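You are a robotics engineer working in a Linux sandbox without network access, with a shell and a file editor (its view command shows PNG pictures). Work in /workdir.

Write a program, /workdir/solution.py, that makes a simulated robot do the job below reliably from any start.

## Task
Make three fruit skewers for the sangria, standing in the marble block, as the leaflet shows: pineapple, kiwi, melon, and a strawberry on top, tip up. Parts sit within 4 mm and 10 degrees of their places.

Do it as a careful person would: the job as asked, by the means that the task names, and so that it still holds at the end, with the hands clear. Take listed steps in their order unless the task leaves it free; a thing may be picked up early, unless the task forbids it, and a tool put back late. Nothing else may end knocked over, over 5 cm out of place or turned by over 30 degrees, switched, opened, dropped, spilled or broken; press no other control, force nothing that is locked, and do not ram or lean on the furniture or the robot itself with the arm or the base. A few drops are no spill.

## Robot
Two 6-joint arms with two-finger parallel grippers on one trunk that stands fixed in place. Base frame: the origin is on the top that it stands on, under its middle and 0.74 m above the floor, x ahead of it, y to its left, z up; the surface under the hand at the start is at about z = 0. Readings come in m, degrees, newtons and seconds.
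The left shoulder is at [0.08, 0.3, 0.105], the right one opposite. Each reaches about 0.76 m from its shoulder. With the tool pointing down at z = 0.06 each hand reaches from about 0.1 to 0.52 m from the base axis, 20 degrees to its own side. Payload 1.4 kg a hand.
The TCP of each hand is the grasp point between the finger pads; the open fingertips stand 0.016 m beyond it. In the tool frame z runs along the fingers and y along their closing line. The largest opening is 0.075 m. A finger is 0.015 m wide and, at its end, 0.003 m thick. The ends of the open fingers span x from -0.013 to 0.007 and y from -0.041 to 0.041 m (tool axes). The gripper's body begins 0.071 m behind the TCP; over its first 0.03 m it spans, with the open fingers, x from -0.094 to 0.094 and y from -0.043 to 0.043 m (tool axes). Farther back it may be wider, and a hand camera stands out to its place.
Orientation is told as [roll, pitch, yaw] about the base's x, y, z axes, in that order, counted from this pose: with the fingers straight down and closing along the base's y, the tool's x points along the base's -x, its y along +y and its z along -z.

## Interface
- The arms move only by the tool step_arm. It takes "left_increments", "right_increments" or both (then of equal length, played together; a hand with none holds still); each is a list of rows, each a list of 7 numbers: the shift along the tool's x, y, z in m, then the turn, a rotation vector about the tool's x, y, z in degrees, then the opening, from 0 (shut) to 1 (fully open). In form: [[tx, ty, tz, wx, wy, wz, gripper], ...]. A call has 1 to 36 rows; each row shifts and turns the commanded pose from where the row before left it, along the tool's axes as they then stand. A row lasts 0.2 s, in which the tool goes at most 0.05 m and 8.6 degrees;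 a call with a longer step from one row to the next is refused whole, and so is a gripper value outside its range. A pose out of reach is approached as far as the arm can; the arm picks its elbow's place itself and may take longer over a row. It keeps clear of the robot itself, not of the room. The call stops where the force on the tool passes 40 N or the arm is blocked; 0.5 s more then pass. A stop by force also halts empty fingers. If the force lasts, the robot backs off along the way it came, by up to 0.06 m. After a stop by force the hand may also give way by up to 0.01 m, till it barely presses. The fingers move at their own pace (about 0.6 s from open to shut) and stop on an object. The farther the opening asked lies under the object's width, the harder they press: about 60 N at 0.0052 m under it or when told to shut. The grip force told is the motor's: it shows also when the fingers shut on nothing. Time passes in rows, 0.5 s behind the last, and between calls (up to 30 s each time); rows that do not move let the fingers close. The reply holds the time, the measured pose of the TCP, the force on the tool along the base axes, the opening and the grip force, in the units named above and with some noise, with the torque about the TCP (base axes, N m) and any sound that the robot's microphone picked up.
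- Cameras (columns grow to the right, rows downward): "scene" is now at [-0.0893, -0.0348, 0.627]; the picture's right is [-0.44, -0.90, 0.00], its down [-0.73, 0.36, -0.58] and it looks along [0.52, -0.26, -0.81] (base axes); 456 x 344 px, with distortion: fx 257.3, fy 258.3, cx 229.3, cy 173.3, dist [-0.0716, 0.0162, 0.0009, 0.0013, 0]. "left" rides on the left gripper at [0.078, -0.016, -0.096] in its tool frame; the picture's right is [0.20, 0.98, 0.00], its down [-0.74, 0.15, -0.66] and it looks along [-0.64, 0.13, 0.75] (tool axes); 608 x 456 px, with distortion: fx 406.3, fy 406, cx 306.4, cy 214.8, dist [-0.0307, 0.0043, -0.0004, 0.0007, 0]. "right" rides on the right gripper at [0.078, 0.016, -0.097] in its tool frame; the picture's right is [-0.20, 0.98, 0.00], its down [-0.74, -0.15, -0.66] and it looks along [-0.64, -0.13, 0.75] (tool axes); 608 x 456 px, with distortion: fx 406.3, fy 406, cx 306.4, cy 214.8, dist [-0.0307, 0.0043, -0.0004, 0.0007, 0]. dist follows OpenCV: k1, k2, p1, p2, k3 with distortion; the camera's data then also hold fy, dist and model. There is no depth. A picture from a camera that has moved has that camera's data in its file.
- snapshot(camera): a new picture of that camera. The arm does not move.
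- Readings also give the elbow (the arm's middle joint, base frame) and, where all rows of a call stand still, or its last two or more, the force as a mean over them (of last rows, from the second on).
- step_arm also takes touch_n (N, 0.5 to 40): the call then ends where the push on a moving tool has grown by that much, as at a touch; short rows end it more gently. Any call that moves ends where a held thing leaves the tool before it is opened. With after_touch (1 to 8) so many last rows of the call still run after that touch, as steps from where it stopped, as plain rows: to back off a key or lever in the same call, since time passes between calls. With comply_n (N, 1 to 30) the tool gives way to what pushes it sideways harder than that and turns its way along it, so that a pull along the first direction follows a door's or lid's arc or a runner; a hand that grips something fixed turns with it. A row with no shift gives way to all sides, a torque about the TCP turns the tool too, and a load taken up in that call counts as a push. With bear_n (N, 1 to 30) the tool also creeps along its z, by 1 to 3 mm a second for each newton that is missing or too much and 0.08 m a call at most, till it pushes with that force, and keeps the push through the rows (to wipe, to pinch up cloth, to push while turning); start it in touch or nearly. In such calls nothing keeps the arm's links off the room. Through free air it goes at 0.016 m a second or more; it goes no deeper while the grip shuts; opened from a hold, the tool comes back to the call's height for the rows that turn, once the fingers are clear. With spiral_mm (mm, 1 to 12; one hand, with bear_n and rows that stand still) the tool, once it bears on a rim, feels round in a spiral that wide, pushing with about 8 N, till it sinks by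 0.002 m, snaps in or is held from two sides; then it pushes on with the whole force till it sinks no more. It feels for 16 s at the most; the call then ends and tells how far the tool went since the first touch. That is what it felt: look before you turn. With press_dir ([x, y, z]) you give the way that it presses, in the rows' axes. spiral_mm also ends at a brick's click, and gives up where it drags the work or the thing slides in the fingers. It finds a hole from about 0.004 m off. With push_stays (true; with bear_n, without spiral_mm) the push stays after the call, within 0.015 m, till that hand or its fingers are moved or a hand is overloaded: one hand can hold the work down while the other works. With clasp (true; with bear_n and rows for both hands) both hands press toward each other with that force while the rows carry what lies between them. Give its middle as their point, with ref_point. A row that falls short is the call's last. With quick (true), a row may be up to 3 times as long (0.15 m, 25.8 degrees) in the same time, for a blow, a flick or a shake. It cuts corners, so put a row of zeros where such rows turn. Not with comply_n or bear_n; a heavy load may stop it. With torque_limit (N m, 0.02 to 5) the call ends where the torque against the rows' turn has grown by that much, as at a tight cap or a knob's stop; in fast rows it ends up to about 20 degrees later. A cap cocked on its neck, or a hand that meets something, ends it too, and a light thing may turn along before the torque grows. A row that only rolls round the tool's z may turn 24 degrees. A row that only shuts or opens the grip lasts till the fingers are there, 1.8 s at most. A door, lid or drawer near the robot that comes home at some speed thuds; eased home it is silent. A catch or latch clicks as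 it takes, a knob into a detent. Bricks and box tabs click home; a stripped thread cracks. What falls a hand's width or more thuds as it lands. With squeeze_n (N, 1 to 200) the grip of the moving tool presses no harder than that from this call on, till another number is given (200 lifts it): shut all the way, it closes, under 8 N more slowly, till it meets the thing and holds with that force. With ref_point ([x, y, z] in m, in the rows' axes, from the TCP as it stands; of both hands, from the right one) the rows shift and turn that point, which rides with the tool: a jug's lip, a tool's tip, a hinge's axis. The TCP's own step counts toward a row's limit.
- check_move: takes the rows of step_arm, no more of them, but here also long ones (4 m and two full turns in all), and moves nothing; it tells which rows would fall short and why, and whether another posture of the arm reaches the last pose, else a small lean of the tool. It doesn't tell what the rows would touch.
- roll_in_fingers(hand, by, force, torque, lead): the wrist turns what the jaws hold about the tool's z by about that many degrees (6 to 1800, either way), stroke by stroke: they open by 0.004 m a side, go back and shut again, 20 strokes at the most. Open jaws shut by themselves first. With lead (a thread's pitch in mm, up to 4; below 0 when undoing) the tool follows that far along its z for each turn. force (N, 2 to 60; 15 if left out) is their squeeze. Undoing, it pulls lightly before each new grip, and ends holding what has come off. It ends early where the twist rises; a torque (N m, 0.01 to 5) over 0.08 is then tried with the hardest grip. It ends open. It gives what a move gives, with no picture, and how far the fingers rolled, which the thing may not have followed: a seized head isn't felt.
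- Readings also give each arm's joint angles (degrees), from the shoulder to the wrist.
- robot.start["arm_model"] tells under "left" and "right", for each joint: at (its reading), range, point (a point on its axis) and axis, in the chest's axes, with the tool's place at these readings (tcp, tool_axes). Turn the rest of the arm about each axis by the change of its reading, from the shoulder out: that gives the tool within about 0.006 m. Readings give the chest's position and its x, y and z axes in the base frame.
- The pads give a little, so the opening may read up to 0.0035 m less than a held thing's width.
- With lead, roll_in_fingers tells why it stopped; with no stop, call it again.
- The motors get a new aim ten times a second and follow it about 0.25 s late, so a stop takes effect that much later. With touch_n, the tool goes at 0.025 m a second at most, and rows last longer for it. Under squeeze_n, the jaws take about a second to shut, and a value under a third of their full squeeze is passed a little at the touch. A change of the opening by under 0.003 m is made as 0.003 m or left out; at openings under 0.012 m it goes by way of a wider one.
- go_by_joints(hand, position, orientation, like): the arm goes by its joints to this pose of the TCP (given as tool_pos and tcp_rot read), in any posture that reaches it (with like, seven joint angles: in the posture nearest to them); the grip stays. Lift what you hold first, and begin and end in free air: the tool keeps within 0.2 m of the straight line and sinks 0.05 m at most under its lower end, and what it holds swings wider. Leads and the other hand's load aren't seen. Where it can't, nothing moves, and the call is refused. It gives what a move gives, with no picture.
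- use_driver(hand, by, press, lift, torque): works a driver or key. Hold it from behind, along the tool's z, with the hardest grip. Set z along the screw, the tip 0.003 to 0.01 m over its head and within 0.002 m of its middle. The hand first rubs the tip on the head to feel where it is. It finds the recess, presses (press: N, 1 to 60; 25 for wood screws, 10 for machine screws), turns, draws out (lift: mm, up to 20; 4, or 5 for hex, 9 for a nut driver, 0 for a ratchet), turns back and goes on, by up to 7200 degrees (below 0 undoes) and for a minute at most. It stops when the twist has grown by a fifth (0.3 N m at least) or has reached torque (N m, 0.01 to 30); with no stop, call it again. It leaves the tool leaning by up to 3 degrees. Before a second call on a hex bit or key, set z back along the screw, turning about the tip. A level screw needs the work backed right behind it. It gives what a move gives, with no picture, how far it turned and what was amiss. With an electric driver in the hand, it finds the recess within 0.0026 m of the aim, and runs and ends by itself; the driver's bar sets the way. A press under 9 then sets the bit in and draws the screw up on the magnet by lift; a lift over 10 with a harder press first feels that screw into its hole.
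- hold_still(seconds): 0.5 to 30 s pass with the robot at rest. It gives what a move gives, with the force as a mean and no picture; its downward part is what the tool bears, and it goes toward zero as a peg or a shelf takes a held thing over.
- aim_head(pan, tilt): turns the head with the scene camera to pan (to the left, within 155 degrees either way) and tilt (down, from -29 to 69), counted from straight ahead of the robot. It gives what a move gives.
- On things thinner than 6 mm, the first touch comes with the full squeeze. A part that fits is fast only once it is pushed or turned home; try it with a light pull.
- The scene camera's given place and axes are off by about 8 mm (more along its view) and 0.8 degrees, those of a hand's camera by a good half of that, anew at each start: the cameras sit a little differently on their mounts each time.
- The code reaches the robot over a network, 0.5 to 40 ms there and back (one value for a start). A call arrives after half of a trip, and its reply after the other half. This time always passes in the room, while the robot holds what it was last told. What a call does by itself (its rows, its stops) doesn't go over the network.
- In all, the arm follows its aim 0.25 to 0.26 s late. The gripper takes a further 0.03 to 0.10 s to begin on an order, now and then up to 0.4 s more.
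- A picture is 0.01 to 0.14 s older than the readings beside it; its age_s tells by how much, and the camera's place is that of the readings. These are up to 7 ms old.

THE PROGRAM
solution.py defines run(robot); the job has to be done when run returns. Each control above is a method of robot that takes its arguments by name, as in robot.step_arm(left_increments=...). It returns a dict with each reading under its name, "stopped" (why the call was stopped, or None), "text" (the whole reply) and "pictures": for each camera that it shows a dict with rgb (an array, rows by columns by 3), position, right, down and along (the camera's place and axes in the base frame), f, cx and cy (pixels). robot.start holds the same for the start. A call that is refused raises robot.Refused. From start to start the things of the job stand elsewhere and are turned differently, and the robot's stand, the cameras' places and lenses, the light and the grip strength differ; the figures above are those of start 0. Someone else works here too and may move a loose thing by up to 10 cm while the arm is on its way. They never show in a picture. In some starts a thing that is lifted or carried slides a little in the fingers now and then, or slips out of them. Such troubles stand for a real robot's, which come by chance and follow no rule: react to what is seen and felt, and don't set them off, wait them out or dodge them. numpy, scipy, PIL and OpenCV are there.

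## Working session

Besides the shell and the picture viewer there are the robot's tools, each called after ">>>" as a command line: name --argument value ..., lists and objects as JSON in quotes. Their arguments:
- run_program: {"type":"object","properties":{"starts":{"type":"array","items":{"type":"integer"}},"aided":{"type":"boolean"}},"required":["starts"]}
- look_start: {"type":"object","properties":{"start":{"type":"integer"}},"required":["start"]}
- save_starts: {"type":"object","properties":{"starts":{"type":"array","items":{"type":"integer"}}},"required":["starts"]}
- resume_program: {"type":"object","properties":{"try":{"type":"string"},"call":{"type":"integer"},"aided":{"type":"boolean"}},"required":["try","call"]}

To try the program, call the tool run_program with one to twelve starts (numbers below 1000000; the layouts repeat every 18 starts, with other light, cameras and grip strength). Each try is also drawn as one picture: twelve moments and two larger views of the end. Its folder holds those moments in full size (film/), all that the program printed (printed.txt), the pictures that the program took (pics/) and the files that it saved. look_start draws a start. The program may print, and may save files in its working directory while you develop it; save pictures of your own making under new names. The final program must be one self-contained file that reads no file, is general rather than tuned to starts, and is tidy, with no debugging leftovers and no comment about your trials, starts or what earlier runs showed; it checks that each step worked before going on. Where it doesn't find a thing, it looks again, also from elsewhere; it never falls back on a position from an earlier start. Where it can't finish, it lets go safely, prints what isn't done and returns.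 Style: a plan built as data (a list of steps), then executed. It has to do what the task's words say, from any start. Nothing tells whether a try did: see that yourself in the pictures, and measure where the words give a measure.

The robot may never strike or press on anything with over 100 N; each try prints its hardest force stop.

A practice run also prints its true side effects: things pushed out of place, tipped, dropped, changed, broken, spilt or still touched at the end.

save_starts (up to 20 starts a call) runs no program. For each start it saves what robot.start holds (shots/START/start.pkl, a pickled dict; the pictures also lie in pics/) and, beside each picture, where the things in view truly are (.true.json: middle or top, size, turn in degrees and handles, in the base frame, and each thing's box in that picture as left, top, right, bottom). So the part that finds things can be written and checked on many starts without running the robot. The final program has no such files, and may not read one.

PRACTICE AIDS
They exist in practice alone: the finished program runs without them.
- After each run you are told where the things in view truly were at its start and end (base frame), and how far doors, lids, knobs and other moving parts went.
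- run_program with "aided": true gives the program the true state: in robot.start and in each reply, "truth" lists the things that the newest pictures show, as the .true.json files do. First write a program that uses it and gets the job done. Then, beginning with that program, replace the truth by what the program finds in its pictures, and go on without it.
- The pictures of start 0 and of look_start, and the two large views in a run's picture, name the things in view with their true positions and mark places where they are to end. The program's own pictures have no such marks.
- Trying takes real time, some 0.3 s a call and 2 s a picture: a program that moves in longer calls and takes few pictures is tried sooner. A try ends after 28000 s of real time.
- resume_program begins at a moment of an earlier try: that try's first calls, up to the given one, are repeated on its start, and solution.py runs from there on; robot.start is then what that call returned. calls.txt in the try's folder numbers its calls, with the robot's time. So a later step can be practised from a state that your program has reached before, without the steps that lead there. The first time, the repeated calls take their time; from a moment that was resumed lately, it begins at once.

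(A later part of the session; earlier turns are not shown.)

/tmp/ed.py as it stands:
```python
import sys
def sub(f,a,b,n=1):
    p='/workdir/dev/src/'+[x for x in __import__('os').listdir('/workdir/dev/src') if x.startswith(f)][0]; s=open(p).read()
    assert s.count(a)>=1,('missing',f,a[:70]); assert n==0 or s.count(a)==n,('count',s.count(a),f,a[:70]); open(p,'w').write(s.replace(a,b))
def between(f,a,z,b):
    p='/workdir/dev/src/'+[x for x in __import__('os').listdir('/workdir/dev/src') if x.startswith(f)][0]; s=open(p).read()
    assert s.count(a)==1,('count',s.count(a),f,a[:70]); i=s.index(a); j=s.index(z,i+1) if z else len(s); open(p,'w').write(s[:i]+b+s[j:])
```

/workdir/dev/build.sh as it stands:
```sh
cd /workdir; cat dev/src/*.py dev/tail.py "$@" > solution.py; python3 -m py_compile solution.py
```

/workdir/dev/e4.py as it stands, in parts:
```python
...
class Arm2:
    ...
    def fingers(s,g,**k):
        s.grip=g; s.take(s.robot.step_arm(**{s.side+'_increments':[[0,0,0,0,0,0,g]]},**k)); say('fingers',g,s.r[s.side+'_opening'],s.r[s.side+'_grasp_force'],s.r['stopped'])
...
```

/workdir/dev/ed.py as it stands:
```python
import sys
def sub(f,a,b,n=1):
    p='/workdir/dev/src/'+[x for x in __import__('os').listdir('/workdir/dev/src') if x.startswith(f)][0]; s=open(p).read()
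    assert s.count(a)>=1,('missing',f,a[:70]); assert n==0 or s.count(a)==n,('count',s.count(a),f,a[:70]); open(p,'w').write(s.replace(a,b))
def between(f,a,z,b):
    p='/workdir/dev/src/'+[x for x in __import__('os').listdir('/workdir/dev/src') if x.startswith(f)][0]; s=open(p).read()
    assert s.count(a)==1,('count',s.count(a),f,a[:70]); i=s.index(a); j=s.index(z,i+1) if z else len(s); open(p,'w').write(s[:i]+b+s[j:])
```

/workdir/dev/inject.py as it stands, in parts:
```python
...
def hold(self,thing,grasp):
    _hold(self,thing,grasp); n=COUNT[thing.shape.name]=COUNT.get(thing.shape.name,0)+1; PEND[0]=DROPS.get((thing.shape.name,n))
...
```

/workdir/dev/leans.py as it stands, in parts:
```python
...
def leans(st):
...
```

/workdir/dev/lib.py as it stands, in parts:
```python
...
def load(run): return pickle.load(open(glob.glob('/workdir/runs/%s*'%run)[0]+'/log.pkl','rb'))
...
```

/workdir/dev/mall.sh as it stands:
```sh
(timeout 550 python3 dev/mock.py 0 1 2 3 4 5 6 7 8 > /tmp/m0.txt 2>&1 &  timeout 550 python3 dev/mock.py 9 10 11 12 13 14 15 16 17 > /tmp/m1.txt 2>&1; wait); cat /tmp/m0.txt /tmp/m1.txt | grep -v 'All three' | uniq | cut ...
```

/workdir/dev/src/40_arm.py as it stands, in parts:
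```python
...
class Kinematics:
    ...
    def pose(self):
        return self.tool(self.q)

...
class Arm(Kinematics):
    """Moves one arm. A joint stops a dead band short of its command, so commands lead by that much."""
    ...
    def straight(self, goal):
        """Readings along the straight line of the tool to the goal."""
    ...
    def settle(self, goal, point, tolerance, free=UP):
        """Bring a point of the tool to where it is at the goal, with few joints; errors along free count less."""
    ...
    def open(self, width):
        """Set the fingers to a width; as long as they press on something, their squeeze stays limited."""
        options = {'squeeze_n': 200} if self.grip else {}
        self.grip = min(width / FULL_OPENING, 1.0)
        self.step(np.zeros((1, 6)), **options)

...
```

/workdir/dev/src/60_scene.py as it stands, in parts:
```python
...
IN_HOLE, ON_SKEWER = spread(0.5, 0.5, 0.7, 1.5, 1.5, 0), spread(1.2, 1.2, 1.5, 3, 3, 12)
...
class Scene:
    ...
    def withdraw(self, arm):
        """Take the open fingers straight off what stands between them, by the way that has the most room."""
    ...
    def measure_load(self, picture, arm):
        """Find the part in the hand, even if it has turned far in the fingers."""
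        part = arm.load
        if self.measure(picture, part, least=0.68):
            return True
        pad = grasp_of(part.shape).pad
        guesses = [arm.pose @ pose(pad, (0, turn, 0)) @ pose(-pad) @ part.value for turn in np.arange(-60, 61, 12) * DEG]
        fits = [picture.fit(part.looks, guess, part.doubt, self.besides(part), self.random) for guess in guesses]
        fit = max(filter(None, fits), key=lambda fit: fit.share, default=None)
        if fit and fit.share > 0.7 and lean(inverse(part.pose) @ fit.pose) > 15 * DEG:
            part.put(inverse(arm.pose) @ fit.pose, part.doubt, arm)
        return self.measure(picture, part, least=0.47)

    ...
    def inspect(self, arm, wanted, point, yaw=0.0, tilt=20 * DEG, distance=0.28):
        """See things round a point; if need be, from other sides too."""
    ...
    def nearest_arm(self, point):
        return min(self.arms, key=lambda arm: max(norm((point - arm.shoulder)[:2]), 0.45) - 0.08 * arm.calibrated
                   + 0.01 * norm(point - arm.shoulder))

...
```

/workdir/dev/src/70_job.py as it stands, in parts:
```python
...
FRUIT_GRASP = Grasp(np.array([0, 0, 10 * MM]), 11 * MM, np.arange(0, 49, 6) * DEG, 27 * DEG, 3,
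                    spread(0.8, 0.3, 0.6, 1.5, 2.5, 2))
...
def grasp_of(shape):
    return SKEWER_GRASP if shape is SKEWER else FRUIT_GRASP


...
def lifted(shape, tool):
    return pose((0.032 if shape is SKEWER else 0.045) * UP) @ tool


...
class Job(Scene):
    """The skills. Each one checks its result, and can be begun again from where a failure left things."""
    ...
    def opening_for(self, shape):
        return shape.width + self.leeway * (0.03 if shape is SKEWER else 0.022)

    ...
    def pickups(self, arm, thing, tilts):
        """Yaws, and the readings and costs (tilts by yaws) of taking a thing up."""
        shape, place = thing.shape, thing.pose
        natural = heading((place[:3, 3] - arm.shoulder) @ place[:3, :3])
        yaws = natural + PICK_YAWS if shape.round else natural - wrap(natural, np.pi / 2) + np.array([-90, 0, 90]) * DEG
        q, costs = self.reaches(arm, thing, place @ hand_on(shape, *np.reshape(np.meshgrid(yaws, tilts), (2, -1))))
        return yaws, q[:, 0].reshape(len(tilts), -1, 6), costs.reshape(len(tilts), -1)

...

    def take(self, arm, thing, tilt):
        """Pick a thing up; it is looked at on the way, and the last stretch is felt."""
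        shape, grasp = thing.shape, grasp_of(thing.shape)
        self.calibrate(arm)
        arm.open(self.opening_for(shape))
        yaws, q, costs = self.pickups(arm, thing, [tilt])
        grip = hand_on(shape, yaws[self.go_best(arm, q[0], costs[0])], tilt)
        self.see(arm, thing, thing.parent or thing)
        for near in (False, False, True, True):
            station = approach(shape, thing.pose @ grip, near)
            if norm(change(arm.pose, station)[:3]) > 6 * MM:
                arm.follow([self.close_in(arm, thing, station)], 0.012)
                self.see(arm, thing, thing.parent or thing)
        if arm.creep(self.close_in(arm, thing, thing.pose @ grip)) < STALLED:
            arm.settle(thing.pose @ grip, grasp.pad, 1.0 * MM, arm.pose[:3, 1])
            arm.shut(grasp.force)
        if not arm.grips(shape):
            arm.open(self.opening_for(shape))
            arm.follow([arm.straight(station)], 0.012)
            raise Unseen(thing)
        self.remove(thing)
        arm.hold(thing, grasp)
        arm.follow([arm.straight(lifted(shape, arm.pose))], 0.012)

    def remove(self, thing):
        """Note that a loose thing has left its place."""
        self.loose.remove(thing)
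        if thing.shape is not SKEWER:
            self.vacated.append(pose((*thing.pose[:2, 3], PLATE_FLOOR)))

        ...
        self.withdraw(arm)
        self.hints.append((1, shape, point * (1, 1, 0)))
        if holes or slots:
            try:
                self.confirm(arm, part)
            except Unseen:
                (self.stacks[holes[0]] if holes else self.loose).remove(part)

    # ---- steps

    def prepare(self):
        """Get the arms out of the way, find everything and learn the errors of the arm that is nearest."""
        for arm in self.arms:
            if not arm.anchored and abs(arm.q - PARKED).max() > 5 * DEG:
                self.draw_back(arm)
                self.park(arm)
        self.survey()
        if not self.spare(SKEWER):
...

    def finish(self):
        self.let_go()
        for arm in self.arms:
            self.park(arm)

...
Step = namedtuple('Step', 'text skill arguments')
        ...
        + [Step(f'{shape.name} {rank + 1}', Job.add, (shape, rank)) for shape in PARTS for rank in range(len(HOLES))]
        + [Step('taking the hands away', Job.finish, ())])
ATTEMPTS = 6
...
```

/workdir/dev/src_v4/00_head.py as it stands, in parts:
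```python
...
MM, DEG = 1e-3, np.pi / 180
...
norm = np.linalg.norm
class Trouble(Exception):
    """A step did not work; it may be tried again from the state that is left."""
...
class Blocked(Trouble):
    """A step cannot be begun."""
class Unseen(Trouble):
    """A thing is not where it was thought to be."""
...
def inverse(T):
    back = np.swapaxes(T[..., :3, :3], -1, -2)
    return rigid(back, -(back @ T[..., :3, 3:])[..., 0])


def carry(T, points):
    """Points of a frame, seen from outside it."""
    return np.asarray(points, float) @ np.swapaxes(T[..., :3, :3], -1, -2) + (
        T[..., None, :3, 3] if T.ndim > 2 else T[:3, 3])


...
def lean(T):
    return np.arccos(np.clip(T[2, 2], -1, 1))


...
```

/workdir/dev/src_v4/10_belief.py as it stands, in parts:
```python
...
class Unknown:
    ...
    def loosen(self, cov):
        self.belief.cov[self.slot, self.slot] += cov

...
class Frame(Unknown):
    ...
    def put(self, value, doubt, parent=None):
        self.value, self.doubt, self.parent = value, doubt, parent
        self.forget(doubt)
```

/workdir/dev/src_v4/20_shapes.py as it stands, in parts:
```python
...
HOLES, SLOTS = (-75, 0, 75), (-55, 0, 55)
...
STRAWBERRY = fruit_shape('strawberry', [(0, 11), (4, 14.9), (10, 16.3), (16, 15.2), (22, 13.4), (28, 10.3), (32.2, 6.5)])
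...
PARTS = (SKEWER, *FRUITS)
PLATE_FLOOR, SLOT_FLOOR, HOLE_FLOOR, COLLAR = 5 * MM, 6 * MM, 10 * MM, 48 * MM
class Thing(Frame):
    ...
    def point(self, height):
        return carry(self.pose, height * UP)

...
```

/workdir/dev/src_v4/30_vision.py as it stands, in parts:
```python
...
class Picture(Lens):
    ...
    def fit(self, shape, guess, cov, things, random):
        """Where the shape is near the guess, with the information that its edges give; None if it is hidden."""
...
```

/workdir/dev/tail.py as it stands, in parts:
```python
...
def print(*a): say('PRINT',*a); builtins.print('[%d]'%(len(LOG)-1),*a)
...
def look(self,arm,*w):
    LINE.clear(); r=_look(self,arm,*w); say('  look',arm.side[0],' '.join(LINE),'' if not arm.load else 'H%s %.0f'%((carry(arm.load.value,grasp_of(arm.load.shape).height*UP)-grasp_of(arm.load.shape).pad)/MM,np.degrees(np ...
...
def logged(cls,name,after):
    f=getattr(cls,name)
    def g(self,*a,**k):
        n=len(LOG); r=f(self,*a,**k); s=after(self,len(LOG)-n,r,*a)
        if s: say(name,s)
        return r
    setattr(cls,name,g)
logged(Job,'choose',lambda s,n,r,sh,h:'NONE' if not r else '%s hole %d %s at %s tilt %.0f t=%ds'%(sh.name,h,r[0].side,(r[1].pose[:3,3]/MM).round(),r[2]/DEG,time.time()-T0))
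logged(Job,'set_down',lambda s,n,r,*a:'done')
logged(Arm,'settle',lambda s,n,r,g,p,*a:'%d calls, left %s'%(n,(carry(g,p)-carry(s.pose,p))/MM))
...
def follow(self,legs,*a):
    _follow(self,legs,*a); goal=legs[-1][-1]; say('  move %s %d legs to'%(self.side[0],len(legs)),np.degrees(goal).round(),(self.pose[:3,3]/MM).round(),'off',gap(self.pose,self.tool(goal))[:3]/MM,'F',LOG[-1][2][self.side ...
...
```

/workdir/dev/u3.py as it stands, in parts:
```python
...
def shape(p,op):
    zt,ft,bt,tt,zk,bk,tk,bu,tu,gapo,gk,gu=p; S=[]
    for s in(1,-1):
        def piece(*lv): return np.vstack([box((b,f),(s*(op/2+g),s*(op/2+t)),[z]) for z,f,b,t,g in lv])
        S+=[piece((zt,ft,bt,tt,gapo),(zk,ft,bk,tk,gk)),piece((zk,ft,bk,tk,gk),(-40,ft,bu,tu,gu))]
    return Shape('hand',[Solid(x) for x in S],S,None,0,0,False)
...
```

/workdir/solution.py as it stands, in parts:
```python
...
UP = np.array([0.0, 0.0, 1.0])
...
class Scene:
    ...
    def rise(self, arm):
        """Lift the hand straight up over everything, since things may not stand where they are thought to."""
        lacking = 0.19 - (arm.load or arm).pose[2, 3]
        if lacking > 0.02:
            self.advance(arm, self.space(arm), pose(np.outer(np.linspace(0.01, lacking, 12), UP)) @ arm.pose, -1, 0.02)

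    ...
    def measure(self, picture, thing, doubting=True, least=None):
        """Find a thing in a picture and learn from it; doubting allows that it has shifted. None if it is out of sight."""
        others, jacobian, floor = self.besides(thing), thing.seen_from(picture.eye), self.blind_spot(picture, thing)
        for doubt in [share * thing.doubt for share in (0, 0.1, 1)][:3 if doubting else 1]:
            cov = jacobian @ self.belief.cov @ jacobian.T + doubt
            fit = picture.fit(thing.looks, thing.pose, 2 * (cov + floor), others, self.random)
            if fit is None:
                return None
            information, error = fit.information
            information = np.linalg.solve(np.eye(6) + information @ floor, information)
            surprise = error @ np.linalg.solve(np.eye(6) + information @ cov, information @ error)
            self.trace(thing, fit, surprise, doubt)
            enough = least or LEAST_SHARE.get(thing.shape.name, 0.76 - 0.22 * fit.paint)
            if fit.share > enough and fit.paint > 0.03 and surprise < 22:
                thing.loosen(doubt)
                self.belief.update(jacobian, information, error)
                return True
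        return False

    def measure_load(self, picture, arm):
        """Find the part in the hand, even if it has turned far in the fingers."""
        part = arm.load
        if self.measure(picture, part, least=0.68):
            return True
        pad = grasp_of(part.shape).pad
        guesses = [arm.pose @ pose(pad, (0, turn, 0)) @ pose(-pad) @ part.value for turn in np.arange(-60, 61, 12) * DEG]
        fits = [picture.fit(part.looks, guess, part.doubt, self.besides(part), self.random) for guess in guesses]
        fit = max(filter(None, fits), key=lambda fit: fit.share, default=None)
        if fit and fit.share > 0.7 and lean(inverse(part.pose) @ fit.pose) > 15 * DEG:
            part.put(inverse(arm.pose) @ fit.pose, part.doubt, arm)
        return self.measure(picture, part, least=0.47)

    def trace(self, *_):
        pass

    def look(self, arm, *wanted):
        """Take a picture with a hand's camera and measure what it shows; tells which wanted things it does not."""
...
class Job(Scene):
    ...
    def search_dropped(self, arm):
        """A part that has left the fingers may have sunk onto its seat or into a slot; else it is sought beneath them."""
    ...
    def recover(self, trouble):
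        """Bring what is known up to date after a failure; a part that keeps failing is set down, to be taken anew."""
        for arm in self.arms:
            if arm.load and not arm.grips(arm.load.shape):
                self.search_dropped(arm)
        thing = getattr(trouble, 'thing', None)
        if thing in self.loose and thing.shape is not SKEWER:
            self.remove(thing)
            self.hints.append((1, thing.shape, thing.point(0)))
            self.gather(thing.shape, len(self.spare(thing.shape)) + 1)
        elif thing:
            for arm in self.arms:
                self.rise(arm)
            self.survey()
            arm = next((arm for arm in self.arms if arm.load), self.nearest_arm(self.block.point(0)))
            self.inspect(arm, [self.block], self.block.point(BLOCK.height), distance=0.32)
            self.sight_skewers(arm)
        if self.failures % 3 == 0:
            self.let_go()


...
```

```bash
cd /workdir && python3 - <<'E'
exec(open('/workdir/dev/ed.py').read())
sub('60','''        if fit and fit.share > 0.7 and lean(inverse(part.pose) @ fit.pose) > 15 * DEG:
''','''        if fit and fit.share > (0.7 if lean(inverse(part.pose) @ fit.pose) > 15 * DEG else 0.87):
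''')
sub('60','''"""Find the part in the hand, even if it has turned far in the fingers."""''','''"""Find the part in the hand, even if it has slid or turned far in the fingers."""''')
sub('70','''    def take(self, arm, thing, tilt):
        """Pick a thing up; it is looked at on the way, and the last stretch is felt."""
''','''    def seize(self, arm, thing, tilt):
        """Shut the fingers on a thing; it is looked at on the way, and the last stretch is felt."""
''')
sub('70','''            raise Unseen(thing)
        self.remove(thing)
        arm.hold(thing, grasp)
        arm.follow([arm.straight(lifted(shape, arm.pose))], 0.012)
''','''            raise Unseen(thing)

    def take(self, arm, thing, tilt):
        self.seize(arm, thing, tilt)
        self.remove(thing)
        arm.hold(thing, grasp_of(thing.shape))
        arm.follow([arm.straight(lifted(thing.shape, arm.pose))], 0.012)
''')
sub('70','''    # ---- steps
''','''    def astray(self, hole):
        """How far the top of a stack stands beside its hole's axis."""
        top = self.stacks[hole][-1]
        return (top.point(top.shape.height / 2) - carry(self.block.pose, (HOLES[hole] * MM, 0, 0))) * (1, 1, 0)

    def straighten(self, arm, hole):
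        """Take a skewer that leans in its hole by its top part, and bring that over the hole."""
        skewer, *_, top = self.stacks[hole]
        self.leeway, tilts = 1.0, FRUIT_GRASP.tilts
        costs = self.pickups(arm, top, tilts)[2].min(1) + ((tilts - FRUIT_GRASP.best_tilt) / (14 * DEG)) ** 2
        self.seize(arm, top, tilts[costs.argmin()])
        goal = pose(-self.astray(hole)) @ arm.pose
        try:
            arm.follow([arm.straight(goal)], 0.004)
            arm.settle(goal, FRUIT_GRASP.pad, 0.7 * MM)
        finally:
            arm.open(self.opening_for(top.shape))
            skewer.put(pose((HOLES[hole] * MM, 0, HOLE_FLOOR)), IN_HOLE, self.block)
            self.withdraw(arm)

    # ---- steps
''')
sub('70','''    def finish(self):''','''    def check(self, rank):
        """Measure a finished skewer from two sides, and set it upright if it leans."""
        if self.confirmed[rank] < len(PARTS):
            raise Blocked('the skewer is not finished')
        hole = self.order[rank]
        skewer, *_, beneath, top = self.stacks[hole]
        arm = self.nearest_arm(top.point(0))
        for _ in range(2):
            skewer.loosen(IN_HOLE)
            for yaw in (30, -30):
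                self.inspect(arm, [top, beneath, self.block], top.point(0), yaw * DEG, 30 * DEG, 0.26)
            if norm(self.astray(hole)) < 3.5 * MM:
                return
            self.straighten(arm, hole)
        raise Trouble('the skewer keeps leaning')

    def finish(self):''')
sub('70','''        + [Step('taking the hands away', Job.finish, ())])''','''        + [Step(f'checking skewer {rank + 1}', Job.check, (rank,)) for rank in range(len(HOLES))]
        + [Step('taking the hands away', Job.finish, ())])''')
E
python3 - <<'E'
p='/workdir/dev/tail.py'; s=open(p).read()
s=s.replace("logged(Job,'set_down'","logged(Job,'astray',lambda s,n,r,h:'%d %s'%(h,r/MM))\nlogged(Job,'straighten',lambda s,n,r,*a:print('(straightened)'))\nlogged(Job,'set_down'")
open(p,'w').write(s)
E
cat > dev/inject2.py <<'E'


# practice only: leave the skewers leaning
_rel=Arm.release; WAYS=cycle([(1,0,0),(0,1,0),(-.7,-.7,0)])
def release(self,width):
    if self.load.shape is STRAWBERRY:
        print('(test: leaning)'); self.follow([self.straight(pose(np.array(next(WAYS))*9*MM)@self.pose)],0.004)
    _rel(self,width)
Arm.release=release
E
bash dev/build.sh && bash dev/mall.sh 2>&1 | tail -20 | cut -c1-50; bash dev/build.sh dev/inject2.py
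```

```text
0 calls 292 pics 106 rows 1907 41s Rsk13 Rsk18 Rsk
1 calls 295 pics 106 rows 2174 33s Rsk13 Rsk18 Rsk
2 calls 292 pics 106 rows 2075 36s Rsk13 Rsk18 Rsk
3 calls 311 pics 112 rows 2381 44s Lsk23 Rsk18 Rsk
4 calls 293 pics 106 rows 2215 34s Rsk13 Rsk18 Rsk
5 calls 292 pics 106 rows 1979 42s Rsk13 Rsk13 Rsk
6 calls 296 pics 106 rows 2233 43s Rsk13 Rsk18 Rsk
7 calls 292 pics 106 rows 2030 41s Rsk13 Rsk18 Rsk
8 calls 292 pics 106 rows 2041 45s Rsk13 Rsk13 Rsk
9 calls 349 pics 115 rows 2792 48s Rsk23 Rsk23 Lsk
10 calls 291 pics 106 rows 2014 32s Rsk13 Rsk18 Rs
11 calls 291 pics 106 rows 2053 34s Rsk13 Rsk23 Rs
12 calls 306 pics 112 rows 2205 42s Rsk13 Rsk13 Rs
13 calls 293 pics 106 rows 2074 34s Rsk13 Rsk13 Rs
14 calls 293 pics 106 rows 2047 44s Lsk18 Lsk18 Ls
15 calls 295 pics 106 rows 2156 42s Rsk13 Rsk23 Rs
16 calls 294 pics 106 rows 2203 42s Rsk13 Rsk18 Rs
17 calls 292 pics 106 rows 2132 42s Rsk13 Rsk18 Rs
```

>>> run_program --starts '[91,99,104,93]'

```text
start 91: the program ran to its end; ended at 774 s after 480 calls; force stops 0; side effects: none; picture: runs/024_start91/film.png
truly, at the start (base frame, m): marble skewer block middle [0.263, -0.355, 0.016], turned -26.0 degrees; skewer middle [0.438, -0.27, 0.086], turned -76.0 degrees; pineapple chunk middle [0.172, -0.051, 0.015], turned 103.0 degrees; kiwi round middle [0.302, -0.55, 0.013], turned 89.0 degrees; melon ball middle [0.324, -0.11, 0.017], turned 69.0 degrees; hulled strawberry middle [0.314, -0.625, 0.021], turned 55.0 degrees; skewer middle [0.451, -0.323, 0.086], turned -76.0 degrees; pineapple chunk middle [0.181, -0.126, 0.015], turned 35.0 degrees; kiwi round middle [0.373, -0.538, 0.013], turned 21.0 degrees; melon ball middle [0.244, -0.043, 0.017], turned 1.0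 degrees; hulled strawberry middle [0.385, -0.613, 0.021], turned -13.0 degrees; skewer middle [0.464, -0.377, 0.086], turned -76.0 degrees; pineapple chunk middle [0.231, -0.562, 0.015], turned -30.0 degrees; kiwi round middle [0.315, -0.035, 0.013], turned -50.0 degrees; melon ball middle [0.243, -0.637, 0.017], turned -64.0 degrees; hulled strawberry middle [0.252, -0.118, 0.021], turned -84.0 degrees
truly, at the end (base frame, m): marble skewer block middle [0.263, -0.355, 0.016], turned -26.0 degrees; kiwi round middle [0.197, -0.322, 0.085], turned 124.0 degrees; melon ball middle [0.331, -0.388, 0.104], turned 15.0 degrees; hulled strawberry middle [0.196, -0.323, 0.132], turned 89.0 degrees; skewer middle [0.197, -0.322, 0.09], turned -95.0 degrees; kiwi round middle [0.331, -0.388, 0.085], turned 42.0 degrees; melon ball middle [0.262, -0.356, 0.104], turned -77.0 degrees; hulled strawberry middle [0.263, -0.355, 0.132], turned -5.0 degrees; pineapple chunk middle [0.197, -0.322, 0.067], turned -26.0 degrees; kiwi round middle [0.263, -0.355, 0.085], turned -111.0 degrees; melon ball middle [0.197, -0.321, 0.104], turned -55.0 degrees; hulled strawberry middle [0.329, -0.388, 0.132], turned -133.0 degrees
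[379] (test: leaning)
[408] (test: leaning)
[438] (test: leaning)
[465] (straightened)
[480] All three skewers are made.

start 99: the program ran to its end; ended at 1058 s after 623 calls; force stops 0; side effects: none; picture: runs/024_start99/film.png
truly, at the start (base frame, m): marble skewer block middle [0.275, -0.04, 0.016], turned 174.0 degrees; skewer middle [0.463, 0.034, 0.086], turned -92.0 degrees; pineapple chunk middle [0.227, 0.254, 0.015], turned 127.0 degrees; kiwi round middle [0.241, -0.248, 0.013], turned 85.0 degrees; melon ball middle [0.39, 0.26, 0.017], turned 93.0 degrees; hulled strawberry middle [0.248, -0.324, 0.021], turned 51.0 degrees; skewer middle [0.46, -0.021, 0.086], turned -92.0 degrees; pineapple chunk middle [0.265, 0.188, 0.015], turned 59.0 degrees; kiwi round middle [0.313, -0.242, 0.013], turned 17.0 degrees; melon ball middle [0.29, 0.29, 0.017], turned 25.0 degrees; hulled strawberry middle [0.319, -0.318, 0.021], turned -17.0 degrees; skewer middle [0.458, -0.076, 0.086], turned -92.0 degrees; pineapple chunk middle [0.169, -0.255, 0.015], turned -34.0 degrees; kiwi round middle [0.352, 0.326, 0.013], turned -26.0 degrees; melon ball middle [0.176, -0.331, 0.017], turned -68.0 degrees; hulled strawberry middle [0.328, 0.224, 0.021], turned -60.0 degrees
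truly, at the end (base frame, m): marble skewer block middle [0.275, -0.04, 0.016], turned 174.0 degrees; skewer middle [0.201, -0.032, 0.09], turned -131.0 degrees; pineapple chunk middle [0.2, -0.032, 0.067], turned -10.0 degrees; kiwi round middle [0.202, -0.031, 0.085], turned 82.0 degrees; melon ball middle [0.349, -0.047, 0.104], turned 31.0 degrees; hulled strawberry middle [0.201, -0.031, 0.132], turned 75.0 degrees; skewer middle [0.275, -0.04, 0.09], turned -107.0 degrees; pineapple chunk middle [0.274, -0.041, 0.067], turned 87.0 degrees; kiwi round middle [0.275, -0.041, 0.085], turned 63.0 degrees; melon ball middle [0.274, -0.041, 0.104], turned -44.0 degrees; hulled strawberry middle [0.35, -0.047, 0.132], turned 37.0 degrees; skewer middle [0.349, -0.047, 0.09], turned -127.0 degrees; pineapple chunk middle [0.349, -0.047, 0.067], turned -3.0 degrees; kiwi round middle [0.35, -0.047, 0.085], turned -85.0 degrees; melon ball middle [0.201, -0.031, 0.104], turned 40.0 degrees; hulled strawberry middle [0.275, -0.041, 0.132], turned -100.0 degrees
[493] (test: leaning)
[526] (test: leaning)
[558] (test: leaning)
[591] (straightened)
[617] (straightened)
[623] All three skewers are made.

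start 104: the program ran to its end; ended at 867 s after 505 calls; force stops 0; side effects: none; picture: runs/024_start104/film.png
truly, at the start (base frame, m): marble skewer block middle [0.299, 0.183, 0.016], turned 178.0 degrees; skewer middle [0.487, 0.174, 0.086], turned -96.0 degrees; kiwi round middle [0.37, -0.12, 0.013], turned 89.0 degrees; melon ball middle [0.366, 0.37, 0.017], turned 86.0 degrees; hulled strawberry middle [0.381, -0.196, 0.021], turned 55.0 degrees; skewer middle [0.482, 0.12, 0.086], turned -96.0 degrees; pineapple chunk middle [0.233, 0.314, 0.015], turned 52.0 degrees; kiwi round middle [0.441, -0.11, 0.013], turned 21.0 degrees; hulled strawberry middle [0.452, -0.185, 0.021], turned -13.0 degrees; skewer middle [0.476, 0.065, 0.086], turned -96.0 degrees; pineapple chunk middle [0.298, -0.131, 0.015], turned -30.0 degrees; kiwi round middle [0.336, 0.44, 0.013], turned -33.0 degrees; melon ball middle [0.31, -0.206, 0.017], turned -64.0 degrees; hulled strawberry middle [0.299, 0.342, 0.021], turned -67.0 degrees; fruit plate middle [0.284, 0.377, 0.006], turned -67.0 degrees; fruit plate middle [0.375, -0.158, 0.006], turned -81.0 degrees
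truly, at the end (base frame, m): marble skewer block middle [0.299, 0.183, 0.016], turned 178.0 degrees; skewer middle [0.374, 0.181, 0.09], turned -104.0 degrees; pineapple chunk middle [0.226, 0.186, 0.067], turned -2.0 degrees; kiwi round middle [0.3, 0.183, 0.085], turned 96.0 degrees; melon ball middle [0.373, 0.181, 0.104], turned 53.0 degrees; hulled strawberry middle [0.3, 0.184, 0.132], turned 68.0 degrees; skewer middle [0.299, 0.183, 0.09], turned -90.0 degrees; pineapple chunk middle [0.299, 0.183, 0.067], turned -4.0 degrees; kiwi round middle [0.224, 0.186, 0.085], turned 107.0 degrees; melon ball middle [0.225, 0.186, 0.104], turned -94.0 degrees; hulled strawberry middle [0.225, 0.186, 0.132], turned 47.0 degrees; skewer middle [0.225, 0.186, 0.09], turned -90.0 degrees; pineapple chunk middle [0.373, 0.182, 0.067], turned -4.0 degrees; kiwi round middle [0.373, 0.181, 0.085], turned -74.0 degrees; melon ball middle [0.299, 0.183, 0.104], turned -14.0 degrees; hulled strawberry middle [0.375, 0.18, 0.132], turned -123.0 degrees
[407] (test: leaning)
[446] (test: leaning)
[483] (test: leaning)
[505] All three skewers are made.

start 93: the program ran to its end; ended at 875 s after 486 calls; force stops 0; side effects: none; picture: runs/024_start93/film.png
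truly, at the start (base frame, m): marble skewer block middle [0.188, -0.065, 0.016], turned 141.0 degrees; skewer middle [0.388, -0.024, 0.086], turned -87.0 degrees; pineapple chunk middle [0.226, 0.298, 0.015], turned 70.0 degrees; kiwi round middle [0.324, -0.26, 0.013], turned 90.0 degrees; melon ball middle [0.319, 0.164, 0.017], turned 36.0 degrees; hulled strawberry middle [0.338, -0.334, 0.021], turned 56.0 degrees; skewer middle [0.392, -0.079, 0.086], turned -87.0 degrees; pineapple chunk middle [0.191, 0.23, 0.015], turned 2.0 degrees; kiwi round middle [0.395, -0.247, 0.013], turned 22.0 degrees; melon ball middle [0.29, 0.265, 0.017], turned -32.0 degrees; hulled strawberry middle [0.409, -0.322, 0.021], turned -12.0 degrees; skewer middle [0.395, -0.133, 0.086], turned -87.0 degrees; pineapple chunk middle [0.253, -0.272, 0.015], turned -29.0 degrees; kiwi round middle [0.354, 0.232, 0.013], turned -83.0 degrees; melon ball middle [0.267, -0.347, 0.017], turned -63.0 degrees; hulled strawberry middle [0.255, 0.197, 0.021], turned -117.0 degrees
truly, at the end (base frame, m): marble skewer block middle [0.188, -0.065, 0.016], turned 141.0 degrees; skewer middle [0.246, -0.112, 0.09], turned -50.0 degrees; pineapple chunk middle [0.246, -0.112, 0.067], turned 51.0 degrees; kiwi round middle [0.188, -0.066, 0.085], turned 96.0 degrees; melon ball middle [0.128, -0.017, 0.104], turned -16.0 degrees; hulled strawberry middle [0.188, -0.064, 0.132], turned 138.0 degrees; skewer middle [0.188, -0.065, 0.09], turned -96.0 degrees; pineapple chunk middle [0.189, -0.066, 0.067], turned -43.0 degrees; kiwi round middle [0.128, -0.018, 0.085], turned 92.0 degrees; melon ball middle [0.188, -0.065, 0.104], turned -128.0 degrees; hulled strawberry middle [0.245, -0.112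, 0.132], turned 40.0 degrees; skewer middle [0.129, -0.017, 0.09], turned -94.0 degrees; pineapple chunk middle [0.128, -0.017, 0.067], turned -41.0 degrees; kiwi round middle [0.246, -0.111, 0.085], turned -130.0 degrees; melon ball middle [0.247, -0.113, 0.104], turned -51.0 degrees; hulled strawberry middle [0.13, -0.017, 0.132], turned -108.0 degrees
[134] pineapple 1: the pineapple is not where it was thought to be
[402] (test: leaning)
[436] (test: leaning)
[467] (test: leaning)
[486] All three skewers are made.
```

```bash
cd /workdir && for s in 91 99 104 93; do echo == $s; grep -h astray runs/024_start$s/log.txt | tr '\n' ';'; echo; done; grep -E "^(44[3-9]|4[5-8][0-9]) " runs/024_start91/log.txt | cut -c1-190
```

```text
== 91
447 astray 2 [ 8.1 -1.   0. ];461 astray 2 [ 8.  -0.9  0. ];469 astray 2 [-1.   0.7  0. ];474 astray 1 [-0.1  0.5  0. ];478 astray 0 [ 0.3 -0.1  0. ];
== 99
567 astray 2 [0.8 0.5 0. ];571 astray 1 [-0.3  8.6  0. ];586 astray 1 [-0.5  8.5  0. ];595 astray 1 [ 0.1 -1.6  0. ];599 astray 0 [-6.8 -5.5  0. ];614 astray 0 [-6.8 -5.5  0. ];621 astray 0 [0.3 0.4 0. ];
== 104
495 astray 2 [ 0.5 -0.2  0. ];499 astray 1 [0.8 0.  0. ];503 astray 0 [1.3 0.4 0. ];
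== 93
476 astray 0 [ 0.3 -0.2  0. ];480 astray 1 [0.8 0.  0. ];484 astray 2 [0.3 0.1 0. ];
443   look r bl 0.95/54 c0 | sk 0.72/23 c3 | st 0.57/40 p0.7 c3 st? 0.90/75 p0.7 c0 | me 0.97/32 p0.7 c1 | ki 0.92/60 p0.7 c1 | pi 0.94/34 p0.7 c3 | st 0.81/29 p0.5 c1 | 
444   move r 2 legs to [-41. -27. 112.  75.  65. -46.] [ 231. -397.  188.] off [-0.6 -1.1  0.2] F [0.1, -3.5, 2.4]
445   look r bl 0.97/36 c1 | me 0.96/25 p0.7 c0 | st 0.89/58 p0.7 c0 | st 0.80/71 p0.7 c1 | me 0.97/37 p0.8 c0 | sk hid| ki 1.00/26 p1.0 c3 | 
446   move r 1 legs to [ 11. -21. 104.  81. 115.  58.] [ 266. -297.  202.] off [-0.3  0.1 -0.5] F [-0.6, -3.0, -3.2]
447   look r bl 0.96/43 c0 | me 0.92/22 p0.7 c0 | st 0.95/55 p0.7 c0 | st 0.95/70 p0.6 c1 | st 0.90/76 p0.7 c0 | me 1.00/32 p0.6 c3 | sk 0.95/18 c0 | 
447 astray 2 [ 8.1 -1.   0. ]
449   move r 2 legs to [-20. -12.  98.  71.  85.  -9.] [ 304. -386.  205.] off [ 1.  -0.1 -0.8] F [2.5, -2.2, 3.7]
450   look r bl hid| sk 0.84/26 c1 | st 0.90/75 p0.7 c1 | me 1.00/33 p0.8 c1 | ki 0.81/26 p0.4 c2 | ho 0.97/192 c2 | 
451   move r 1 legs to [-19. -11. 105.  62.  86.  -8.] [ 319. -390.  170.] off [1.2 1.8 1.1] F [-0.5, -0.9, 1.8]
452   look r bl 0.93/14 c0 | sk 0.79/30 c1 | st 0.91/87 p0.7 c0 | me 0.97/39 p0.7 c1 | ki 0.93/51 p0.6 c1 | pi hid| ho 0.99/225 c1 | 
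453   move r 1 legs to [-20. -11. 106.  61.  86.  -8.] [ 321. -391.  164.] off [0.5 0.9 0.6] F [0.1, -1.3, 1.8]
454   move r 1 legs to [-20. -11. 107.  60.  86.  -8.] [ 324. -390.  160.] off [0.1 0.4 0.5] F [0.9, 1.0, 3.9]
455   move r 1 legs to [-19. -10. 108.  59.  86.  -8.] [ 325. -390.  154.] off [1.4 0.7 0.7] F [-0.7, -1.2, 2.6]
456   move r 1 legs to [-19. -10. 109.  57.  86.  -8.] [ 329. -391.  149.] off [-0.3  1.3  1.5] F [1.3, -1.3, 1.4]
457   move r 1 legs to [-19. -10. 110.  56.  86.  -8.] [ 331. -390.  145.] off [0.5 0.  0.1] F [0.0, -0.4, 1.5]
458   move r 1 legs to [-19.  -9. 110.  55.  86.  -8.] [ 334. -391.  140.] off [-0.2  1.1  0.5] F [0.4, -1.8, 2.3]
459   move r 1 legs to [-19.  -9. 111.  54.  86.  -8.] [ 335. -390.  136.] off [ 0.6 -0.6  0.1] F [-0.6, -0.7, 2.2]
459 settle 0 calls, left [ 0.7 -0.4  0.1]
461 shut [(31.5, 2.1), (31.5, 2.2)]
461 astray 2 [ 8.  -0.9  0. ]
462   move r 1 legs to [-19. -10. 113.  54.  85.  -8.] [ 329. -387.  134.] off [-0.1  0.1 -0.3] F [4.2, 0.2, 1.7]
463 settle 1 calls, left [ 0.1  0.4 -0.1]
465   move r 1 legs to [-20. -13. 106.  64.  85. -11.] [ 309. -387.  174.] off [0.4 0.9 0.1] F [0.3, 0.5, -3.0]
465 PRINT (straightened)
466   move r 2 legs to [-42. -25. 107.  82.  67. -50.] [ 219. -401.  200.] off [0.2 0.  0.3] F [2.4, -0.3, 3.6]
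467   look r bl 0.95/38 c0 | me 0.92/23 p0.7 c0 | st 0.89/57 p0.7 c9 | st 0.90/70 p0.7 c3 | me 1.00/32 p0.8 c1 | sk 0.78/14 c0 | ki 0.97/35 p1.0 c1 | 
468   move r 2 legs to [ 17. -24. 112.  78. 120.  64.] [ 257. -292.  180.] off [ 1.4  0.4 -0.2] F [-0.3, -1.1, 2.2]
469   look r bl 0.98/49 c0 | me 0.96/23 p0.7 c1 | st 0.89/57 p0.7 c4 | st 0.95/125 p0.6 c0 | me 1.00/24 p0.9 c0 | st 0.96/72 p0.7 c1 | me 1.00/30 p0.6 c2 | 
469 astray 2 [-1.   0.7  0. ]
470   move r 3 legs to [-45. -32. 116.  86.  66. -62.] [ 183. -380.  175.] off [-1.6  1.2  0.4] F [0.7, -0.4, 1.0]
471   look r bl 0.99/90 c0 | me 1.00/29 p0.8 c0 | st 0.80/57 p0.7 c0 | st 0.92/83 p0.8 c0 | me 0.97/34 p0.7 c1 | sk 0.93/26 c4 | ki 1.00/46 p1.0 c4 | 
473   move r 3 legs to [ 25. -22. 114.  84. 123.  84.] [ 243. -273.  164.] off [ 0.4  0.3 -0.6] F [0.7, 2.7, 2.3]
474   look r bl 0.99/90 c1 | me 1.00/27 p0.6 c0 | st 0.88/66 p0.7 c0 | st 0.94/88 p0.6 c0 | me 0.97/38 p0.6 c1 | sk 0.92/36 c1 | ki 0.97/78 p1.0 c7 | 
474 astray 1 [-0.1  0.5  0. ]
475   move r 2 legs to [ 25. -51. 124.  85. 111.  41.] [ 157. -287.  165.] off [ 0.  -1.3  0.2] F [1.2, -2.9, 3.7]
476   look r bl 0.98/108 c0 | me 0.97/31 p0.7 c0 | st 0.89/75 p0.7 c2 | sk 0.78/38 c2 | ki 0.91/59 p0.7 c1 | pi 1.00/39 p0.9 c2 | st 0.93/37 p0.7 c1 | 
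477   move r 2 legs to [ 19. -17. 116.  82. 121.  93.] [ 256. -284.  138.] off [-0.4  2.9  0.3] F [2.4, 2.6, 3.1]
478   look r bl 0.99/161 c1 | me 1.00/39 p0.6 c0 | st 0.94/76 p0.7 c0 | sk 0.85/17 c1 | ki 0.99/79 p1.0 c4 | pi 0.98/48 p0.7 c1 | st 0.90/73 p0.6 c2 | 
478 astray 0 [ 0.3 -0.1  0. ]
480   move r 2 legs to [-128.   22.   57.   72.   90.    0.] [-208. -637.  220.] off [ 1.8 -0.8 -0.3] F [3.9, 4.8, -4.1]
480 PRINT All three skewers are made.
480 cpu 87.363044379 real 995.7424368858337
```

```bash
cd /workdir && python3 - <<'E'
exec(open('/workdir/dev/ed.py').read())
sub('60','''            self.trace(thing, fit, surprise, doubt)
''','')
sub('60','''    def trace(self, *_):
        pass

''','')
sub('60','''        guesses = [arm.pose @ pose(pad, (0, turn, 0)) @ pose(-pad) @ part.value for turn in np.arange(-60, 61, 12) * DEG]
''','''        turns, sinkings = np.arange(-60, 61, 12) * DEG, np.arange(0.012, part.shape.height / 3, 0.01)
        guesses = [arm.pose @ pose(pad, (0, turn, 0)) @ pose(-pad) @ part.value for turn in turns]
        guesses += [part.pose @ pose(-sinking * UP) for sinking in sinkings]
''')
sub('70','''                self.search_dropped(arm)
''','''                self.search_dropped(arm)
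            elif arm.load:
                self.rise(arm)
                self.look(arm)
''')
sub('70','''        elif thing:
            for arm in self.arms:
                self.rise(arm)
''','''        elif thing:
            for arm in self.arms:
                self.rise(arm)
''')
E
cat > dev/build.sh <<'E'
cd /workdir; cat dev/src/*.py | sed 's/^            enough = least or/            self.trace(thing, fit, surprise, doubt)\n&/' > /tmp/body.py; grep -q 'self.trace(' /tmp/body.py || echo NO TRACE; cat /tmp/body.py dev/tail.py "$@" > solution.py; python3 -m py_compile solution.py
E
cat dev/lib.py | head -20; cat dev/src/*.py | awk 'length>120{print NR": "length": "$0}'; python3 -m pyflakes --version; python3 -m pycodestyle --version
```

```text
import glob,pickle,time,sys
for _f in sorted(glob.glob('/workdir/dev/src/*.py')): exec(compile(open(_f).read(),_f,'exec'))
np.set_printoptions(linewidth=200,suppress=True,precision=2)
NAMES={'marble skewer block':BLOCK,'skewer':SKEWER,'pineapple chunk':PINEAPPLE,'kiwi round':KIWI,'melon ball':MELON,'hulled strawberry':STRAWBERRY,'drying rack':HOLDER}
def load(run): return pickle.load(open(glob.glob('/workdir/runs/%s*'%run)[0]+'/log.pkl','rb'))
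def tpose(t): return pose(np.array(t['centre'])-[0,0,t['size'][2]/2],(0,0,t['yaw']*DEG))
def overlay(pic,items,scale=2,gamma=.8):
    im=cv2.resize((255*(pic.rgb.clip(0,255)/255)**gamma).astype(np.uint8)[...,::-1],None,fx=scale,fy=scale,interpolation=cv2.INTER_CUBIC)
    for px,col in items:
        for p in px: cv2.circle(im,tuple(int(round(v)) for v in ((p+.5)*scale-.5)*16),int(10*scale/2),col,-1,cv2.LINE_AA,4)
    return im
def tile(ims,cols,out='/workdir/v/a.png'):
    h=max(i.shape[0] for i in ims); w=max(i.shape[1] for i in ims)
    ims=[np.pad(i,((0,h-i.shape[0]),(0,w-i.shape[1]),(0,0))) for i in ims]
    while len(ims)%cols: ims.append(ims[0]*0)
    cv2.imwrite(out,np.vstack([np.hstack(ims[i:i+cols]) for i in range(0,len(ims),cols)]))
def plot(series,xl,yl,size=(620,150),title=''):
    im=np.full((size[1],size[0],3),255,np.uint8); f=lambda x,y:(int((x-xl[0])/(xl[1]-xl[0])*size[0]),int((yl[1]-y)/(yl[1]-yl[0])*size[1]))
    for v in np.arange(np.ceil(yl[0]*2)/2,yl[1],.5 if yl[1]<3 else 2): cv2.line(im,f(xl[0],v),f(xl[1],v),(120,)*3 if v==0 else (215,)*3)
    if xl[1]<10:
247: 128:     drawn = [box(np.linspace(*xs, 23), np.linspace(*ys, 8), [height])] + [lathe([(height, bore / 2)], at=(x, 0)) for x in holes]
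282: 121: STRAWBERRY = fruit_shape('strawberry', [(0, 11), (4, 14.9), (10, 16.3), (16, 15.2), (22, 13.4), (28, 10.3), (32.2, 6.5)])
691: 127:         return np.vstack([self.base, np.pad(link_centres(self.frames(self.q)), ((0, 0), (0, 1)), constant_values=LINK_RADIUS)])
762: 121:             self.note(self.robot.go_by_joints(hand=self.side, position=here[:3, 3].tolist(), orientation=angles.tolist(),
843: 124:         """Follow a straight path point by point, and no farther once the hand stays behind; tells how far short it ends."""
946: 122:         own = np.min([norm(links[:, :8] - camera, axis=2).min(1) - 0.068, norm(links[:, :1] - hand, axis=2).min(1) - 0.06,
971: 125:             needed = np.minimum((end_gaps + (apart[..., None] - (0.025, 0, 0.025)).clip(0) * (0.2, 0.4, 0.2)).min(1), margin)
1124: 127:         outline = arm.lens.outline(thing.shape, thing.pose, arm.lens.blockers(thing.shape, thing.pose, self.besides(thing)), 9)
1141: 123:         """Find a thing in a picture and learn from it; doubting allows that it has shifted. None if it is out of sight."""
1179: 146:         for thing in sorted({self.block, *wanted} - set(found), key=lambda thing: ((BLOCK, HOLDER, *PARTS).index(thing.shape), thing.slot.start)):
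1235: 122:         guesses = TopView(picture, 0.7 * shape.height, np.vstack([POLE] + [arm.balls for arm in self.arms])).stands(shape)
1239: 122:             riders = [Body(thing.shape, inverse(before) @ thing.pose) for thing in self.things() if thing.rides_on(known)]
1289: 124:                 guesses = [pose((*point[:2], PLATE_FLOOR), yaw * DEG * UP) for yaw in ([0] if shape.round else [0, 30, 60])]
1308: 130:             hints = [(score + 0.5 * (kind is shape), *point) for score, kind, point in self.hints if kind is shape or score > 0.6]
1350: 124:     """Where the tool pauses on its way to a thing: level and in the fingers' plane for a skewer, else along the fingers."""
1386: 128:         """Readings (approach, lifted, near, at the thing) and costs of taking a thing up, or setting it down, by tool poses."""
1408: 122:             stations = [(HOVER, yaws), (ENGAGED, yaws), ((ENGAGED - depth) / 2, yaws + twist / 2), (-depth, yaws + twist)]
1411: 126:         q, costs = self.space(arm, shape.width + 0.014, without=[arm.load]).rate(poses.reshape(-1, len(places), 4, 4), 7 * MM)
1419: 124:             down = np.array([self.deliveries(arm, shape, hole, hand_on(shape, 0, grasp.tilts))[2].min(1) for hole in holes])
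1425: 123:         """The arm, part and tilt for this hole that leave the most for the holes still to come; None if there are none."""
1443: 122:         """Move one of the things to one of the spots, each of which has an onward cost; tells whether there was a way."""
1446: 128:             up, down = (np.array([self.pickups(arm, body, ANY_TILTS)[2].min(1) for body in group]) for group in (things, spots))
1459: 121:         return bool(spots) and self.relocate(self.spare(shape), spots, self.efforts(shape, spots, [hole]).min((0, 1, 3)))
1466: 133:         for neighbour in sorted((thing for thing in self.loose if thing.shape is not SKEWER and 0 < apart(thing) < 0.07), key=apart):
1595: 122:         """A part that has left the fingers may have sunk onto its seat or into a slot; else it is sought beneath them."""
1601: 124:         seats = {hole: self.seat(shape, hole) for hole, stack in enumerate(self.stacks) if len(stack) == PARTS.index(shape)}
1647: 122:             self.loose += [Thing(self.belief, SKEWER, pose((x * MM, 0, SLOT_FLOOR)), IN_SLOT, self.holder) for x in SLOTS]
1653: 135:         self.order = sorted(range(len(HOLES)), key=lambda hole: -norm(carry(self.block.pose, (HOLES[hole] * MM, 0, 0)) - arm.shoulder))
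python3.13: No module named pyflakes
python3.13: No module named pycodestyle
```

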